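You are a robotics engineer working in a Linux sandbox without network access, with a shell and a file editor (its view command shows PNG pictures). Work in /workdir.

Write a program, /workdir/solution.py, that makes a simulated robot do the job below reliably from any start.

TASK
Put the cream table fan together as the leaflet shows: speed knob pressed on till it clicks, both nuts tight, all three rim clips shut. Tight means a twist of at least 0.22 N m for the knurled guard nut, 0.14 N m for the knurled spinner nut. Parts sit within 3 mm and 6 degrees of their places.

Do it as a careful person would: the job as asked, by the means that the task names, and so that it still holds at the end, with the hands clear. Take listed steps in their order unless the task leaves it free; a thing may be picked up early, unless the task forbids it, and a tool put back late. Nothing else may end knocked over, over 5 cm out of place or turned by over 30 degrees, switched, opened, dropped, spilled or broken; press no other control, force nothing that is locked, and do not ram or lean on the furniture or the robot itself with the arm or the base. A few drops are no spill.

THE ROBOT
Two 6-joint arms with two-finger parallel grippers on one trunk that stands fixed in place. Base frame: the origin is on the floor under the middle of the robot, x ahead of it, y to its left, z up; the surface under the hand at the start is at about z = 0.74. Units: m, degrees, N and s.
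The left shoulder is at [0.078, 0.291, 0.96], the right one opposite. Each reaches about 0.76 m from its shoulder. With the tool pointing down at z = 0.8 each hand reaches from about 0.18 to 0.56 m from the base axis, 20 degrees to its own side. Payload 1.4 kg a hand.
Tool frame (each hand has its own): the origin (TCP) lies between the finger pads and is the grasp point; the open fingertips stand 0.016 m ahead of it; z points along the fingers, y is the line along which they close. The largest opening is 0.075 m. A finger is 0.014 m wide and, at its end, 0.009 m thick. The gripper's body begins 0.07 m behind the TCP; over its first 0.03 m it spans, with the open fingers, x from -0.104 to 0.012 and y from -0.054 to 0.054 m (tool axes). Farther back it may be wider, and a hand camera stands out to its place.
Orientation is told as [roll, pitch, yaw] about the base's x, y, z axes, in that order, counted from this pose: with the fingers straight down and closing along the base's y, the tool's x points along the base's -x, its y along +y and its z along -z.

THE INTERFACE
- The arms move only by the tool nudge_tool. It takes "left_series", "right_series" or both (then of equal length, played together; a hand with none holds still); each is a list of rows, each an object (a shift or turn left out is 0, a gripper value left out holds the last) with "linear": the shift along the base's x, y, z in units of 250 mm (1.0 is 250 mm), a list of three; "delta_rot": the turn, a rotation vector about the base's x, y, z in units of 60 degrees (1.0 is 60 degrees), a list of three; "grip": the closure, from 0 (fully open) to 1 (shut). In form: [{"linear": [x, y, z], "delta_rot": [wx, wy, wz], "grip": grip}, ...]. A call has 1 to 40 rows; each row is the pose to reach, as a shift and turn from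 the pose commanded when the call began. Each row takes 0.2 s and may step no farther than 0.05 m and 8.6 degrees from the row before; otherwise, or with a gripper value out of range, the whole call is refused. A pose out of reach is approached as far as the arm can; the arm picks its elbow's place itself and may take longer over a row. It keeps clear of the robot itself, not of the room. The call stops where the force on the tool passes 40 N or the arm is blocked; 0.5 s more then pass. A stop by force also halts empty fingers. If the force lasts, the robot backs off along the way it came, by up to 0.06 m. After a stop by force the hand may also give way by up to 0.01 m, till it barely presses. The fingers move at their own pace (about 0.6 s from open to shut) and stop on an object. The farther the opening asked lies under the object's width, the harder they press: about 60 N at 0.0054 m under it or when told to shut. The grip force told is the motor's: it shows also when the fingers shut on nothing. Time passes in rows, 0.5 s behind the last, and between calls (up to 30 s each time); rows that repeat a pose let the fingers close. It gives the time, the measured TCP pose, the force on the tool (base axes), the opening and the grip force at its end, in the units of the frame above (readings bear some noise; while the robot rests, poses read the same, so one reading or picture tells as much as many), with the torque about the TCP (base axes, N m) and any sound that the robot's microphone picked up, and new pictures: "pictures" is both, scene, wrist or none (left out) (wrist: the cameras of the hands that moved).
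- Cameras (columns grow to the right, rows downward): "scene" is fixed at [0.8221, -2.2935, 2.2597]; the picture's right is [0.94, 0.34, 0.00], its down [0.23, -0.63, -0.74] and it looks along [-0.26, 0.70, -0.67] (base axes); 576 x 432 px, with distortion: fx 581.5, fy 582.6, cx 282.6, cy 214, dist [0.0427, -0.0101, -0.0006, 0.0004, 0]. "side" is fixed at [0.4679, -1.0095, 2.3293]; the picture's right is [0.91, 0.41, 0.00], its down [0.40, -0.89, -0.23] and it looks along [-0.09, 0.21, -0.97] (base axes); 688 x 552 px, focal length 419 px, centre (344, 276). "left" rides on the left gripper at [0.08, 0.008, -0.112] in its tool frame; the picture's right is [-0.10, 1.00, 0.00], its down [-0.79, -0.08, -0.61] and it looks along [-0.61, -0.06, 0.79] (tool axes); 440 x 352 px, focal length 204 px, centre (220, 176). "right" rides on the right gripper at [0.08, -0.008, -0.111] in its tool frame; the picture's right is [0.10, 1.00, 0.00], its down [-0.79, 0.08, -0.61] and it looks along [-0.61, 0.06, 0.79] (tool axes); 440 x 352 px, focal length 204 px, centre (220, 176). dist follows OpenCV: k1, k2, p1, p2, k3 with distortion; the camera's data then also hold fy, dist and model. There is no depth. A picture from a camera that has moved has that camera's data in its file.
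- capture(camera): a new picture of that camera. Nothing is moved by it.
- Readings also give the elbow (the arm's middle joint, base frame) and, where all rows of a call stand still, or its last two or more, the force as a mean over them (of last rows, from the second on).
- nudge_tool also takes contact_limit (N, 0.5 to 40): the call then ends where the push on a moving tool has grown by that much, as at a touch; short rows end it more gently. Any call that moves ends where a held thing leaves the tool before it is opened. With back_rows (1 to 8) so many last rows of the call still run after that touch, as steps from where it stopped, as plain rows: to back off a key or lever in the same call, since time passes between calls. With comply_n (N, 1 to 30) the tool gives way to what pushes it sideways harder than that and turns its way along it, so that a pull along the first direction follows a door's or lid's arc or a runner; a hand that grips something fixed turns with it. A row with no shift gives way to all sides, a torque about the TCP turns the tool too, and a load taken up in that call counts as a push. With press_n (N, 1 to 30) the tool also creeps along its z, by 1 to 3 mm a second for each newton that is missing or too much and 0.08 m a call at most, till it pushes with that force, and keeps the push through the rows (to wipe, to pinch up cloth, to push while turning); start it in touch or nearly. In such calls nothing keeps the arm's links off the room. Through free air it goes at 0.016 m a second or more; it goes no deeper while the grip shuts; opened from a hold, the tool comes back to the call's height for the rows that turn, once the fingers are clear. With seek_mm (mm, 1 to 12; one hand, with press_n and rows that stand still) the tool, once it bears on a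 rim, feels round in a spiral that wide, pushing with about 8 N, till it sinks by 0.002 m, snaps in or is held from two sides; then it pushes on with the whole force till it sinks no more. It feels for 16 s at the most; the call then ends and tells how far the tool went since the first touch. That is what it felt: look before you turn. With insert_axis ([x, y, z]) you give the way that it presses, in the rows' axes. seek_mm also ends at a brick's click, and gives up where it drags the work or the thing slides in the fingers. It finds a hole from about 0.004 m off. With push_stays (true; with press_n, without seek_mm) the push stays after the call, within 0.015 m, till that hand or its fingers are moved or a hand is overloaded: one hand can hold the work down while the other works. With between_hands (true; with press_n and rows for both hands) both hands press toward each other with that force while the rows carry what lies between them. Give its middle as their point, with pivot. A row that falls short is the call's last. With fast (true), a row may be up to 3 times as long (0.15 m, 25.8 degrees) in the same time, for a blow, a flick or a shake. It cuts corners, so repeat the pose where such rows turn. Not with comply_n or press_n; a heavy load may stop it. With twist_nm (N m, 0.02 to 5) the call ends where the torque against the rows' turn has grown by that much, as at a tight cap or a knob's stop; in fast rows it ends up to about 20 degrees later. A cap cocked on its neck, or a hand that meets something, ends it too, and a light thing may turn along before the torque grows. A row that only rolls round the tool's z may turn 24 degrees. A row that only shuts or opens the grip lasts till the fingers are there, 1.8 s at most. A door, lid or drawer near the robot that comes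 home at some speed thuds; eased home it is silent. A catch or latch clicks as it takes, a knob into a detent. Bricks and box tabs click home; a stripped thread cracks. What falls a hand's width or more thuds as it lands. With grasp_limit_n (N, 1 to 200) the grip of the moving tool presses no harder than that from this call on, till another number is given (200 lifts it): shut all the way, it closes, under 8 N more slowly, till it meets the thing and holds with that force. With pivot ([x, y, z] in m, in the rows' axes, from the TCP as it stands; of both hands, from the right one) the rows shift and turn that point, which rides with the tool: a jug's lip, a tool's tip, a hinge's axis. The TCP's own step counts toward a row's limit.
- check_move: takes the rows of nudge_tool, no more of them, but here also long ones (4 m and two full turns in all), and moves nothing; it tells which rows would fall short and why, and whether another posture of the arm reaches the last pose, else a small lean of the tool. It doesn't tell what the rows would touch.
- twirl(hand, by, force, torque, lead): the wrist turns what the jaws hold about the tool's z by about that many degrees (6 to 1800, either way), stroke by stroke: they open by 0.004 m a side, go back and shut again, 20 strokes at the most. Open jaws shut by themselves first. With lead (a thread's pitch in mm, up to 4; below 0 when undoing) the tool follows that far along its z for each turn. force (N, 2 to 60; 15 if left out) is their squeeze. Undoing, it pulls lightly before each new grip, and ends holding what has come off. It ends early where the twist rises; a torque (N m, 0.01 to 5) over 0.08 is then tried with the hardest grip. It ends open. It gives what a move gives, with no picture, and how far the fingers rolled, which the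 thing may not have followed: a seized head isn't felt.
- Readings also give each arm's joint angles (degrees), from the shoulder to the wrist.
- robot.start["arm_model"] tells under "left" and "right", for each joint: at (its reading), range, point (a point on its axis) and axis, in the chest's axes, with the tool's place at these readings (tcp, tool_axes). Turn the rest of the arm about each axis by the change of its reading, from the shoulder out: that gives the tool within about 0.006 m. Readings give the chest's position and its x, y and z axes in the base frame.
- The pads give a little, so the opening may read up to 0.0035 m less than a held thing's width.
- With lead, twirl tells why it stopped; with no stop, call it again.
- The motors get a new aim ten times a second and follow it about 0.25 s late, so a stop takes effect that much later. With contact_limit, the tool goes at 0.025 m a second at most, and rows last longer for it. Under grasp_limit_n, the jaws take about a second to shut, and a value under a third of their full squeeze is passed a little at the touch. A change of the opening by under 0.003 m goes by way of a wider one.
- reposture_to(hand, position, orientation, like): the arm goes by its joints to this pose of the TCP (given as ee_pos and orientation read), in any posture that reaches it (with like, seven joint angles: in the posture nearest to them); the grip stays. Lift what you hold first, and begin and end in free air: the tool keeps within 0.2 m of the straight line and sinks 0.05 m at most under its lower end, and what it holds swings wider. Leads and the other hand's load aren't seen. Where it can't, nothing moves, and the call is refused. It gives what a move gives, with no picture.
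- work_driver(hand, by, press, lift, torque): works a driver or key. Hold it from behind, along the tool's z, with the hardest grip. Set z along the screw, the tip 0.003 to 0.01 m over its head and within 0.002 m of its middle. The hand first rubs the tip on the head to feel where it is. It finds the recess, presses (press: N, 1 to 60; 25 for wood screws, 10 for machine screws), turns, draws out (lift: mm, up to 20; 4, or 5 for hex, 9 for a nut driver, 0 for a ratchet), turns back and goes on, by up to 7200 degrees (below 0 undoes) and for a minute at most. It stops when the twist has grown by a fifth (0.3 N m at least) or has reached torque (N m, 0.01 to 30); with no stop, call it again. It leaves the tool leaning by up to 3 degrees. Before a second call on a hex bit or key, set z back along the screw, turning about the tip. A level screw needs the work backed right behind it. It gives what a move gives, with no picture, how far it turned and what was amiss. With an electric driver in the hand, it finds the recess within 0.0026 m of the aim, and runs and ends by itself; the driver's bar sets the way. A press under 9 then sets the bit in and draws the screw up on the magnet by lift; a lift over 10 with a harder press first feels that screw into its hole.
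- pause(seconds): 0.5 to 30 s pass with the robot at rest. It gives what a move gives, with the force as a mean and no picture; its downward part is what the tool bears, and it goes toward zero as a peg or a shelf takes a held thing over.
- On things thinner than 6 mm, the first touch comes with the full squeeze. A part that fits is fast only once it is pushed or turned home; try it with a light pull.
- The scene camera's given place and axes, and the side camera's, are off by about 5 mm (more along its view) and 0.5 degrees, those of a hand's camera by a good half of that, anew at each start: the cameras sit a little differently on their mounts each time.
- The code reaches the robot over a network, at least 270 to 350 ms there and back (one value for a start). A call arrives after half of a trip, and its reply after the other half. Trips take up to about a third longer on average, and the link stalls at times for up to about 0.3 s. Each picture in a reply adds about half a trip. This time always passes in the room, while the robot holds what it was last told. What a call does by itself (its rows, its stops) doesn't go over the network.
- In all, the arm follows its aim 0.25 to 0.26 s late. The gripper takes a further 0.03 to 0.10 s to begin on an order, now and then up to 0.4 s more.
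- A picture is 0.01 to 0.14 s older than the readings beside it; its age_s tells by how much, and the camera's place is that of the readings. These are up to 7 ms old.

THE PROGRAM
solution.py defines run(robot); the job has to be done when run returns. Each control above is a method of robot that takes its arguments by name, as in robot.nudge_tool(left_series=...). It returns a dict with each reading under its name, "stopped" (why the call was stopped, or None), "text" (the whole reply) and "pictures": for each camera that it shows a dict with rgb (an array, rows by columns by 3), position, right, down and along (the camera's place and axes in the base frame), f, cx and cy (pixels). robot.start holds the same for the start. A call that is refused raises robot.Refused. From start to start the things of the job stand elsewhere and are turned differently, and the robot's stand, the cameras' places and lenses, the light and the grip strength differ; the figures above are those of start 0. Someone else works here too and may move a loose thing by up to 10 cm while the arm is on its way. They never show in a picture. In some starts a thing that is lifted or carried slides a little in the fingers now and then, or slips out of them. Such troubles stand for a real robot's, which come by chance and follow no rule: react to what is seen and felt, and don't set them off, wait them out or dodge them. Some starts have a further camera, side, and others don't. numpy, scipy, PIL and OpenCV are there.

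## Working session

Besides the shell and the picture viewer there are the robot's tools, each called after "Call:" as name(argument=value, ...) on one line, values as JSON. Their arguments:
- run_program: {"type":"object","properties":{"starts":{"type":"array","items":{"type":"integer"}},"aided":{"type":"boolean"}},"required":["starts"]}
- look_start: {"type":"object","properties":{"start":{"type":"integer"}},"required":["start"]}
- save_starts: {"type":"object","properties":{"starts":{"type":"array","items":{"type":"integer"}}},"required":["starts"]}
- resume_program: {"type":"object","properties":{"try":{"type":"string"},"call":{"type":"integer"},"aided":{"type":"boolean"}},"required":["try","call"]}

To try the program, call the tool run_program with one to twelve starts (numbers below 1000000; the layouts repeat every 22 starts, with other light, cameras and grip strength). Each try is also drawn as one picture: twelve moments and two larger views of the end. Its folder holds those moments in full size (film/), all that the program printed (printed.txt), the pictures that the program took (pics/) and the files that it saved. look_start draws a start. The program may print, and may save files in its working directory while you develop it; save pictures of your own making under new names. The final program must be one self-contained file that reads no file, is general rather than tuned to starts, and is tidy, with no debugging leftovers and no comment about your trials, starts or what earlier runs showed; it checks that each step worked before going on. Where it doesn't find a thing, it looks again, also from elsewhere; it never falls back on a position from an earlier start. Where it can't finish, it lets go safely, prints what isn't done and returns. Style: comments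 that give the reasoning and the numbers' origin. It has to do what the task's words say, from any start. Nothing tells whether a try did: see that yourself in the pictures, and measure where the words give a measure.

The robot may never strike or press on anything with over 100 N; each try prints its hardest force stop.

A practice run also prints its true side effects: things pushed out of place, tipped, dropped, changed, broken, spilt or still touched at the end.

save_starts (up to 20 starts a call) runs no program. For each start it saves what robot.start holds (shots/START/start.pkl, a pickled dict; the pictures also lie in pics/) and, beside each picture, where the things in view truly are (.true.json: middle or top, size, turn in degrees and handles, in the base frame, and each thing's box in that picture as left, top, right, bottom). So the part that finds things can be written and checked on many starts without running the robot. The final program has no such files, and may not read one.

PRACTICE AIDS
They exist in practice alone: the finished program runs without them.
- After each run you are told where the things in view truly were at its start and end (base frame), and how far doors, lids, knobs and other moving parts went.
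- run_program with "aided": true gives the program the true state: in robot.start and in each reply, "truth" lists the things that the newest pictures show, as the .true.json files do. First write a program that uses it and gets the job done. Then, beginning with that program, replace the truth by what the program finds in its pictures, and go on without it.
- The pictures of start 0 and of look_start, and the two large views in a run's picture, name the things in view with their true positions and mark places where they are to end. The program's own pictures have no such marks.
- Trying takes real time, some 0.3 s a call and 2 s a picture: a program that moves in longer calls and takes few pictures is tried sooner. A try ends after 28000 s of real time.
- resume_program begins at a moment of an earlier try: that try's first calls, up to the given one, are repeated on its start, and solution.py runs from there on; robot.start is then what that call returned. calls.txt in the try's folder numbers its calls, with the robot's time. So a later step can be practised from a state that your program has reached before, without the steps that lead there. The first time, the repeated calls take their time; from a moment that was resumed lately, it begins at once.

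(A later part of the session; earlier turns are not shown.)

```bash
cd /workdir && ls -la . src dev && wc -l src/*.py dev/*.py
```

```text
.:
total 40
drwxr-xr-x  8 agent agent 4096 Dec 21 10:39 .
drwxr-xr-x 22 root  root  4096 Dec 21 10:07 ..
drwxr-xr-x  5 agent agent 4096 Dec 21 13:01 dev
drwxr-xr-x  2 agent agent 4096 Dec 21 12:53 pics
drwxr-xr-x 37 agent agent 4096 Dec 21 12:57 runs
drwxr-xr-x 42 agent agent 4096 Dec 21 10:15 shots
-rw-r--r--  1 agent agent  208 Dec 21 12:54 solution.py
drwxr-xr-x  2 agent agent 4096 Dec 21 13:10 src
drwxr-xr-x  3 agent agent 4096 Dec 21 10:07 start0

dev:
total 176
drwxr-xr-x 5 agent agent  4096 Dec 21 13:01 .
drwxr-xr-x 8 agent agent  4096 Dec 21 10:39 ..
drwxr-xr-x 2 agent agent  4096 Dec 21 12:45 __pycache__
drwxr-xr-x 2 agent agent  4096 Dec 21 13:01 cal
-rw-r--r-- 1 agent agent   607 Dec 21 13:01 cal.py
-rw-r--r-- 1 agent agent 12945 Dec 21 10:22 calposes.pkl
-rw-r--r-- 1 agent agent  1403 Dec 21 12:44 clips.py
-rw-r--r-- 1 agent agent 61192 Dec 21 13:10 core.py
-rw-r--r-- 1 agent agent   583 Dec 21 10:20 crop.py
-rw-r--r-- 1 agent agent  6258 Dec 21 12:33 exp.py
-rw-r--r-- 1 agent agent  2622 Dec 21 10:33 fitkin.py
-rw-r--r-- 1 agent agent  1044 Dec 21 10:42 harness.py
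-rw-r--r-- 1 agent agent  1684 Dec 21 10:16 kin.py
-rw-r--r-- 1 agent agent  2477 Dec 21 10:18 lib.py
-rw-r--r-- 1 agent agent  2173 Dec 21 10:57 meas.py
-rw-r--r-- 1 agent agent   179 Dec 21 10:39 mk.py
-rw-r--r-- 1 agent agent   631 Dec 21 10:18 mont.py
-rw-r--r-- 1 agent agent   981 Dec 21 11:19 offline.py
-rw-r--r-- 1 agent agent   890 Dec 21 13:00 precal.py
-rw-r--r-- 1 agent agent  2994 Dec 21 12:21 rect.py
-rw-r--r-- 1 agent agent  4676 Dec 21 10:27 sfm.py
drwxr-xr-x 2 agent agent  4096 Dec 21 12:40 state
-rw-r--r-- 1 agent agent  6749 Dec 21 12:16 steps.py
-rw-r--r-- 1 agent agent  1416 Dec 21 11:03 survey.py

src:
total 84
drwxr-xr-x 2 agent agent  4096 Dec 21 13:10 .
drwxr-xr-x 8 agent agent  4096 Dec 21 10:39 ..
-rw-r--r-- 1 agent agent 12208 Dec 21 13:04 a_base.py
-rw-r--r-- 1 agent agent  9492 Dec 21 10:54 b_calib.py
-rw-r--r-- 1 agent agent  7666 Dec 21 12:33 c_move.py
-rw-r--r-- 1 agent agent  8821 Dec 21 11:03 d_fit.py
-rw-r--r-- 1 agent agent  3952 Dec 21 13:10 d_tint.py
-rw-r--r-- 1 agent agent  5984 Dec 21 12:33 e_shapes.py
-rw-r--r-- 1 agent agent  8248 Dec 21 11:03 f_plan.py
-rw-r--r-- 1 agent agent  4821 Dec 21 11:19 h_carry.py
   283 src/a_base.py
   193 src/b_calib.py
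   162 src/c_move.py
   173 src/d_fit.py
    69 src/d_tint.py
   111 src/e_shapes.py
   164 src/f_plan.py
    96 src/h_carry.py
    13 dev/cal.py
    19 dev/clips.py
  1251 dev/core.py
    10 dev/crop.py
    98 dev/exp.py
    44 dev/fitkin.py
    21 dev/harness.py
    34 dev/kin.py
    39 dev/lib.py
    36 dev/meas.py
     3 dev/mk.py
    13 dev/mont.py
    19 dev/offline.py
    13 dev/precal.py
    48 dev/rect.py
    76 dev/sfm.py
   101 dev/steps.py
    30 dev/survey.py
  3119 total
```

```bash
cd /workdir && cat src/a_base.py src/b_calib.py
```

```text
import cv2
import numpy as np
import scipy.sparse as sparse
from scipy.spatial import cKDTree
from scipy.spatial.distance import cdist
from scipy.spatial.transform import Rotation

HANDS = ("left", "right")
UP = np.array([0.0, 0.0, 1.0])
TABLE = 0.74                        # height of the bench, from the task
DOWN = np.diag([-1.0, 1.0, -1.0])   # tool axes at orientation [0, 0, 0]
OPEN = 0.075                        # widest opening of the fingers
REAL_JOINTS = [0, 1, 3, 4, 5, 6]    # the readings list a third joint that does not move


class Trouble(Exception):
    """A step that cannot be done."""


# ---------------------------------------------------------------- geometry

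def norm(v):
    return np.linalg.norm(v, axis=-1)


def unit(v):
    return np.asarray(v) / np.maximum(norm(v), 1e-12)[..., None]


def turn(rotvec):
    """Rotation matrices of rotation vectors (radians)."""
    rotvec = np.asarray(rotvec, float)
    return Rotation.from_rotvec(rotvec.reshape(-1, 3)).as_matrix().reshape(rotvec.shape + (3,))


def rotvec(R):
    return Rotation.from_matrix(np.reshape(R, (-1, 3, 3))).as_rotvec().reshape(np.shape(R)[:-1])


def about(axis, degrees):
    return turn(np.radians(degrees)[..., None] * np.asarray(axis, float))


def spin(degrees):
    return about(UP, np.asarray(degrees, float))


def inverse(R):
    return np.swapaxes(R, -1, -2)


def apply(R, v):
    return np.einsum("...ij,...j->...i", R, v)


def wrap(degrees, period=360.0):
    return (degrees + period / 2) % period - period / 2


def bearing(v):
    v = np.asarray(v)
    return np.degrees(np.arctan2(v[..., 1], v[..., 0]))


def heading(degrees):
    a = np.radians(degrees)
    return np.stack([np.cos(a), np.sin(a), np.zeros_like(a)], -1)


def angle_about(axis, u, v):
    """Signed angle (radians) that takes u to v round the axis."""
    return np.arctan2(np.cross(u, v) @ axis, (u * v).sum(-1) - (u @ axis) * (v @ axis))


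def tool(azimuth, lean, roll=0.0):
    """Tool axes: fingers leaning from straight down towards an azimuth, then rolled."""
    return spin(azimuth) @ about([0, -1, 0], np.asarray(lean, float)) @ DOWN @ spin(roll)


# ---------------------------------------------------------------- arms

class Chain:
    """Geometry of a six-joint arm, given at the joint angles `home`."""

    def __init__(self, home, limits, points, axes, tcp, frame):
        self.home, self.limits, self.points, self.axes, self.tcp, self.frame = home, limits, points, axes, tcp, frame

    def moved(self, shift, R):
        return Chain(self.home, self.limits, self.points @ R.T + shift, self.axes @ R.T,
                     R @ self.tcp + shift, R @ self.frame)

    def forward(self, q):
        """TCP, tool axes, and each joint's point and axis, for any stack of joint angles."""
        R, t = np.broadcast_to(np.eye(3), q.shape[:-1] + (3, 3)), np.zeros(q.shape[:-1] + (3,))
        points, axes = [], []
        for i in range(6):
            points.append(R @ self.points[i] + t)
            axes.append(R @ self.axes[i])
            R = R @ turn((q[..., i] - self.home[i])[..., None] * self.axes[i])
            t = points[-1] - R @ self.points[i]
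        return R @ self.tcp + t, R @ self.frame, np.stack(points, -2), np.stack(axes, -2)

    def solve(self, p, R):
        """Joint angles (elbow up) for any stack of poses; NaN where out of reach.

        Joints 2 to 4 are parallel and joints 5 and 6 meet in a point that lies in the
        arm's plane, so the angles follow one after the other."""
        P, A = self.points, self.axes
        normal, z0 = A[1], self.frame[:, 2]
        wrist0 = P[5] + A[5] * ((P[4] - P[5]) @ A[5])
        wrist = p + R @ (self.frame.T @ (wrist0 - self.tcp))
        d1 = angle_about(A[0], np.cross(normal, UP), wrist - P[0])
        undo = turn(-d1[..., None] * A[0])
        wrist, R = apply(undo, wrist - P[0]) + P[0], undo @ R
        side = np.sign(np.cross(normal, z0) @ A[4])
        pitch = angle_about(normal, A[4], side * np.cross(normal, R[..., 2]))
        pitched = turn(pitch[..., None] * normal)
        R = inverse(pitched) @ R
        d5 = angle_about(A[4], z0, R[..., 2])
        d6 = angle_about(A[5], self.frame[:, 0], apply(turn(-d5[..., None] * A[4]), R[..., 0]))
        span = wrist + pitched @ (P[3] - wrist0) - P[1]
        upper, fore = P[2] - P[1], P[3] - P[2]
        bend = (norm(span) ** 2 - upper @ upper - fore @ fore) / (2 * norm(upper) * norm(fore))
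        d3 = np.arccos(np.clip(bend, -1, 1)) - angle_about(normal, upper, fore)
        d2 = angle_about(normal, upper + turn(d3[..., None] * normal) @ fore, span)
        q = self.home + np.stack([d1, d2, d3, pitch - d2 - d3, d5, d6], -1)
        middle = self.limits.mean(1)
        q = middle + wrap(q - middle, 2 * np.pi)
        return np.where((np.abs(bend) < 1)[..., None], q, np.nan)


class Arm:
    """One arm: its readings, and the errors that separate them from the truth."""

    # Rough masses (kg) of the links behind joints 2 to 6; they only shape the sag,
    # whose size is calibrated.
    MASSES = (1.3, 0.9, 0.4, 0.4, 0.7)
    # The errors: 6 joint zeros (rad); the camera's shift (m) and turn (rad) on its mount; the sag
    # of joints 2 to 4 (rad per N m); the shoulder's shift and turn on the trunk.
    EXPECTED = np.r_[np.zeros(12), np.radians([0.05, 0.13, 0.33]), np.zeros(6)]
    SPREAD = np.r_[np.radians([2, 0.5, 0.5, 2, 2, 2]), [0.004] * 3, np.radians([0.25] * 3),
                   np.radians([0.015, 0.05, 0.08]), [0.0015] * 3, np.radians([0.3] * 3)]
    # Play in the gears (rad): the upright first joint trails its motor, the wrist
    # joints hang to the side that gravity pulls them to.
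    TRAIL = np.radians(0.11)
    HANG = np.radians([0, 0, 0, 0.2, 0.25, 0])

    def __init__(self, start, name):
        model = start["arm_model"][name]
        self.name = name
        self.side = 1 if name == "left" else -1
        self.told = Chain(np.radians(model["at"])[REAL_JOINTS], np.radians(model["range"])[REAL_JOINTS],
                          np.array(model["point"])[REAL_JOINTS], unit(np.array(model["axis"])[REAL_JOINTS]),
                          np.array(model["tcp"]), turn(rotvec(np.array(model["tool_axes"]).T))
                          ).moved(np.array(start["chest position"]), np.array(start["chest axes"]).T)
        self.levelled = self.told       # the same arm, once the trunk's own lean is known
        self.q = self.told.home.copy()  # joint readings
        self.trailing = 0.0             # side of the first joint's play, -1 to 1
        self.set_errors(self.EXPECTED)

    def set_errors(self, errors):
        self.errors = errors.copy()
        self.shoulder = self.levelled.points[0]
        R = turn(errors[18:21])
        chain = self.levelled.moved(errors[15:18] + self.shoulder - R @ self.shoulder, R)
        self.forward, self.solve = chain.forward, chain.solve

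    def margin(self, q):
        """Degrees by which true joint angles keep from the nearest limit (-99 where out of reach).

        The straight arm is a limit too: each mm of reach that is left counts as 1.5 degrees."""
        P, A = self.told.points, self.told.axes
        upper, fore = P[2] - P[1], P[3] - P[2]
        bend = q[..., 2] - self.told.home[2] + angle_about(A[1], upper, fore)
        reach = 1500 * (norm(upper) + norm(fore)) * (1 - np.cos(bend / 2))
        q = q - self.errors[:6]
        room = np.degrees(np.minimum(q - self.told.limits[:, 0], self.told.limits[:, 1] - q))
        return np.nan_to_num(np.minimum(room.min(-1), reach), nan=-99.0)

    def weight(self, q):
        """Torque of gravity about each joint."""
        _, R, P, A = self.told.forward(q)
        middles = ((P[..., 1, :] + P[..., 2, :]) / 2, (P[..., 2, :] + P[..., 3, :]) / 2,
                   P[..., 3, :], P[..., 4, :], P[..., 5, :] + 0.03 * R[..., 2])
        torque = np.zeros(q.shape)
        for link, (middle, mass) in enumerate(zip(middles, self.MASSES), 1):
            moment = np.cross(middle[..., None, :] - P, -9.8 * mass * UP)
            torque[..., :link + 1] += (moment * A).sum(-1)[..., :link + 1]
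        return torque

    def bias(self, q, trailing):
        """What the true joint angles have beyond the readings q."""
        torque = self.weight(q)
        bias = self.errors[:6] + self.HANG * np.tanh(torque / 0.1)
        bias[..., 0] -= self.TRAIL * trailing
        bias[..., 1:4] += self.errors[12:15] * torque[..., 1:4]
        return bias

    def correct(self, q, trailing, p, R):
        """True pose of something on the hand that is read at p, R."""
        p0, R0 = self.told.forward(q)[:2]
        p1, R1 = self.forward(q + self.bias(q, trailing))[:2]
        return p1 + R1 @ R0.T @ (p - p0), R1 @ R0.T @ R

    def note(self, reply):
        """Take over the readings of a reply."""
        axes = Rotation.from_euler("xyz", reply[self.name + "_orientation"], degrees=True).as_matrix() @ DOWN
        self.read = np.array(reply[self.name + "_ee_pos"]), axes
        q = np.radians(reply[self.name + "_joint angles"])[REAL_JOINTS]
        finer = self.told.solve(*self.read)     # the pose is told more finely than the angles
        if np.abs(finer - q).max() < 0.02:
            q = finer
        self.trailing = float(np.clip(self.trailing + (q[0] - self.q[0]) / self.TRAIL, -1, 1))
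        self.q = q
        self.width = reply[self.name + "_grip_width"]
        self.force = np.array(reply[self.name + "_wrist_force"])
        self.torque = np.array(reply[self.name + "_torque"])

    def pose(self):
        """True pose of the tool."""
        return self.correct(self.q, self.trailing, *self.read)

    def joints(self):
        """True joint angles."""
        return self.q + self.bias(self.q, self.trailing)

    def reading_for(self, q):
        """The poses that are read when the true joint angles are q."""
        near = q - self.bias(q - self.errors[:6], self.trailing)
        return self.told.forward(q - self.bias(near, self.trailing))[:2]


# ---------------------------------------------------------------- cameras

class View:
    """A picture of a hand's camera, with the camera's true place."""

    def __init__(self, arm, picture, other):
        self.arm, self.q, self.trailing = arm, arm.q.copy(), arm.trailing
        self.width, self.read_tool = arm.width, arm.read
        self.others = hand_solids(other.pose(), other.width)
        self.rgb = np.asarray(picture["rgb"])[..., :3]
        self.f = picture["f"]
        # The data count from a pixel's corner, the arrays from its middle.
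        self.centre = np.array([picture["cx"], picture["cy"]]) - 0.5
        axes = np.array([picture["right"], picture["down"], picture["along"]]).T
        self.read = np.array(picture["position"], float), turn(rotvec(axes))
        self.p, self.R = self.modelled()
        self._levels = self._covered = None

    def modelled(self):
        """The camera's place as the arm's readings and errors give it."""
        p, R = self.arm.correct(self.q, self.trailing, *self.read)
        hand = R @ self.read[1].T @ self.read_tool[1]
        return p + hand @ self.arm.errors[6:9], turn(hand @ self.arm.errors[9:12]) @ R

    def tool(self):
        """The tool's pose that goes with the camera's place."""
        p, R = self.arm.correct(self.q, self.trailing, *self.read_tool)
        eye, axes = self.modelled()
        return self.p + self.R @ axes.T @ (p - eye), self.R @ axes.T @ R

    def levels(self):
        if self._levels is None:
            self._levels = cv2.GaussianBlur(self.rgb.astype(np.float32), (0, 0), 0.5)
        return self._levels

    def covered(self):
        if self._covered is None:
            self._covered = gripper_mask(self, 2)
        return self._covered

    def project(self, points):
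        local = (points - self.p) @ self.R
        return self.f * local[..., :2] / np.maximum(local[..., 2:], 1e-3) + self.centre

    def rays(self, pixels):
        flat = (np.asarray(pixels, float) - self.centre) / self.f
        return unit(np.concatenate([flat, np.ones_like(flat[..., :1])], -1) @ self.R.T)

    def on_plane(self, pixels, z):
        rays = self.rays(pixels)
        return self.p + rays * ((z - self.p[2]) / rays[..., 2:])


# ---------------------------------------------------------------- calibration
# The readings lie degrees off the truth, mostly by constant errors of the joints' zeros.
# These are found by asking that every spot of the room that several pictures show be one
# point in space (a bundle adjustment).

def find_spots(view):
    """Store the picture's SIFT spots, leaving out the gripper, which rides with the camera."""
    mask = (~gripper_mask(view, 8)).astype(np.uint8)
    grey = cv2.cvtColor(view.rgb, cv2.COLOR_RGB2GRAY)
    spots, looks = cv2.SIFT_create(1500, contrastThreshold=0.012).detectAndCompute(grey, mask)
    if looks is None:
        spots, looks = [], np.ones((0, 128), np.float32)
    # OpenCV's doubled first octave shifts the spots by a quarter pixel.
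    view.spots = (np.array([s.pt for s in spots]).reshape(-1, 2) - 0.25 - view.centre) / view.f
    view.looks = np.sqrt(looks / looks.sum(1, keepdims=True))


def match_spots(a, b, slack):
    """Index pairs of spots that look alike and whose rays meet within the slack (rad)."""
    if min(len(a.spots), len(b.spots)) < 10 or a.R[:, 2] @ b.R[:, 2] < 0.3:
        return []
    likeness = a.looks @ b.looks.T
    first, best = np.arange(len(likeness)), likeness.argmax(1)
    two = np.sqrt(np.maximum(2 + 2 * np.partition(-likeness, 1, axis=1)[:, :2], 0))
    good = (two[:, 0] < 0.8 * two[:, 1]) & (likeness.argmax(0)[best] == first)
    i, j = first[good], best[good]
    ray_a, ray_b = (v.rays(v.spots[k] * v.f + v.centre) for v, k in ((a, i), (b, j)))
    line = unit(b.p - a.p)
    off = np.abs((np.cross(line, ray_a) * ray_b).sum(1))
    good = off < slack * np.maximum(norm(np.cross(line, ray_a)), norm(np.cross(line, ray_b)))
    i, j = i[good], j[good]
    if slack > 0.05:    # too loose to sort out false pairs: these must agree among themselves
        if len(i) < 14:
            return []
        agree = cv2.findEssentialMat(a.spots[i], b.spots[j], np.eye(3), cv2.RANSAC, 0.99, 0.8 / a.f)[1]
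        if agree is None or agree.sum() < 14:
            return []
        i, j = i[agree[:, 0] > 0], j[agree[:, 0] > 0]
    return list(zip(i, j))


def link_spots(views, slack):
    """Points in space, and for each sighting its view, its point and its place in the picture."""
    parent = {}

    def root(key):
        while parent.setdefault(key, key) != key:
            key = parent[key]
        return key

    for a in range(len(views)):
        for b in range(a):
            for i, j in match_spots(views[a], views[b], slack):
                parent[root((a, i))] = root((b, j))
    tracks = {}
    for key in list(parent):
        tracks.setdefault(root(key), []).append(key)
    points, sightings = [], []
    for track in tracks.values():
        if len({v for v, _ in track}) < len(track):
            continue
        eyes = np.array([views[v].p for v, _ in track])
        rays = unit(np.array([views[v].R @ np.r_[views[v].spots[i], 1] for v, i in track]))
        across = np.eye(3) - rays[:, :, None] * rays[:, None, :]
        point = np.linalg.solve(across.sum(0) + 1e-9 * np.eye(3), apply(across, eyes).sum(0))
        depth = ((point - eyes) * rays).sum(1)
        if depth.min() > 0.12 and depth.max() < 5 and (norm(apply(across, point - eyes)) / depth).max() < slack:
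            sightings += [(v, len(points), *views[v].spots[i]) for v, i in track]
            points.append(point)
    return np.array(points), np.array(sightings)


def adjust(arms, views, points, sightings, tolerances):
    """Gauss-Newton on the arms' errors, the cameras' places and the points.

    The tolerance (pixels) beyond which a sighting loses its weight shrinks round by round."""
    seen_in, seen = sightings[:, 0].astype(int), sightings[:, 1].astype(int)
    count, f = len(views), views[0].f
    first_point, first_error = 6 * count, 6 * count + 3 * len(points)
    kinds = len(Arm.SPREAD)
    size = first_error + kinds * len(arms)
    # What the model cannot explain of a camera's place: about 0.7 mm and 0.12 degrees.
    trust = 1 / np.r_[[0.0007] * 3, np.radians([0.12] * 3)]

    def misfit(view):
        p, R = view.modelled()
        return trust * np.r_[view.p - p, rotvec(view.R @ R.T)]

    for tolerance in tolerances:
        axes = np.array([v.R for v in views])[seen_in]
        offset = points[seen] - np.array([v.p for v in views])[seen_in]
        local = apply(inverse(axes), offset)
        depth = np.maximum(local[:, 2:], 0.02)
        residual = f * (local[:, :2] / depth - sightings[:, 2:])
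        weight = 1 / (0.4 * np.sqrt(1 + (norm(residual) / tolerance) ** 2))    # spots are good to 0.4 px
        slope = np.concatenate([np.broadcast_to(np.eye(2), (len(local), 2, 2)),
                                -(local[:, :2] / depth)[..., None]], 2)
        by_point = (f * weight / depth[:, 0])[:, None, None] * slope @ inverse(axes)
        values = np.concatenate([-by_point, np.cross(by_point, offset[:, None]), by_point], 2)
        columns = np.c_[6 * seen_in[:, None] + np.arange(6), first_point + 3 * seen[:, None] + np.arange(3)]
        blocks = [sparse.csr_matrix((values.ravel(), np.repeat(columns, 2, 0).ravel(),
                                     9 * np.arange(2 * len(local) + 1)), (2 * len(local), size))]
        residuals = [(residual * weight[:, None]).ravel()]
        for k, view in enumerate(views):
            base = first_error + kinds * arms.index(view.arm)
            block = sparse.lil_matrix((6, size))
            block[:, 6 * k:6 * k + 6] = np.diag(trust)
            block[:, base:base + kinds] = -trust[:, None] * camera_slopes(view)
            blocks.append(block)
            residuals.append(misfit(view))
        for k, arm in enumerate(arms):
            blocks.append(sparse.diags(1 / arm.SPREAD, first_error + kinds * k, (kinds, size)))
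            residuals.append((arm.errors - arm.EXPECTED) / arm.SPREAD)
        J = sparse.vstack(blocks).tocsr()
        step = -solve_with_points(J.T @ J + 10 * sparse.identity(size), J.T @ np.concatenate(residuals),
                                  first_point, first_error)
        for view, change in zip(views, step[:first_point].reshape(-1, 6)):
            view.p, view.R = view.p + change[:3], turn(change[3:]) @ view.R
        points += step[first_point:first_error].reshape(-1, 3)
        for arm, change in zip(arms, step[first_error:].reshape(-1, kinds)):
            arm.set_errors(arm.errors + change)
    return norm(residual)


def solve_with_points(H, g, first, end):
    """Solve H x = g, where the unknowns from first to end are points that only tie to the others."""
    H = H.tocsr()
    rest = np.r_[:first, end:H.shape[0]]
    own = H[first:end, first:end].tobsr((3, 3))
    own.data = np.linalg.inv(own.data)
    tie = H[rest][:, first:end]
    passed = tie @ own
    x = np.zeros(len(g))
    x[rest] = np.linalg.solve((H[rest][:, rest] - passed @ tie.T).toarray(), g[rest] - passed @ g[first:end])
    x[first:end] = own @ (g[first:end] - tie.T @ x[rest])
    return x


def camera_slopes(view):
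    """How each of the arm's errors shifts and turns the camera."""
    _, hand, points, axes = view.arm.forward(view.q + view.arm.errors[:6])
    slopes = np.zeros((6, len(Arm.SPREAD)))
    slopes[:, :6] = np.c_[np.cross(axes, view.p - points), axes].T
    slopes[:3, 6:9] = slopes[3:, 9:12] = hand
    slopes[:, 12:15] = slopes[:, 1:4] * view.arm.weight(view.q)[1:4]
    slopes[:, 15:] = np.eye(6)
    slopes[:3, 18:] = np.cross(np.eye(3), view.p - view.arm.shoulder).T
    return slopes


def calibrate(arms, views, rough):
    """Fit the arms' errors to the views; returns the points of the room that were found."""
    for view in views:
        if not hasattr(view, "spots"):
            find_spots(view)
    # At first the cameras may be 6 degrees off each; after that a pair of rays must nearly meet.
    rounds = [(0.2, np.geomspace(15, 0.8, 10))] * rough + [(0.012, np.geomspace(1.5, 0.5, 5))]
    for slack, tolerances in rounds:
        points, sightings = link_spots(views, slack)
        if len(points) < 100:
            raise Trouble("the pictures have too little in common to calibrate the arms")
        misses = adjust(arms, views, points, sightings, tolerances)
    return points[np.bincount(sightings[misses < 0.8, 1].astype(int), minlength=len(points)) >= 3]


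def fit_plane(points, tolerances, stiffness=0.0):
    """Slopes and height at x = y = 0 of the near-level plane that most of the points lie in."""
    A = np.c_[points[:, :2], np.ones(len(points))]
    plane = np.array([0, 0, np.median(points[:, 2])])
    for tolerance in tolerances:
        weight = 1 / (1 + ((A @ plane - points[:, 2]) / tolerance) ** 2) ** 2
        plane = np.linalg.solve(A.T @ (A * weight[:, None]) + np.diag([stiffness, stiffness, 0]),
                                A.T @ (weight * points[:, 2]))
    return plane


def level(arms, views, plane, height):
    """Turn the robot and its views so that a plane becomes level, at a given height; returns the move.

    The trunk itself leans by a degree or so, which no reading and no joint's zero tells."""
    R = turn(np.cross(unit(np.r_[-plane[:2], 1]), UP))
    chest = np.array([0, 0, 0.96])
    shift = chest - R @ chest
    if height is not None:
        shift[2] = height - (R @ [0, 0, plane[2]])[2]
    for arm in arms:
        arm.levelled = arm.levelled.moved(shift, R)
        arm.set_errors(arm.errors)
    for view in views:
        view.p, view.R = R @ view.p + shift, R @ view.R
    return shift, R
```

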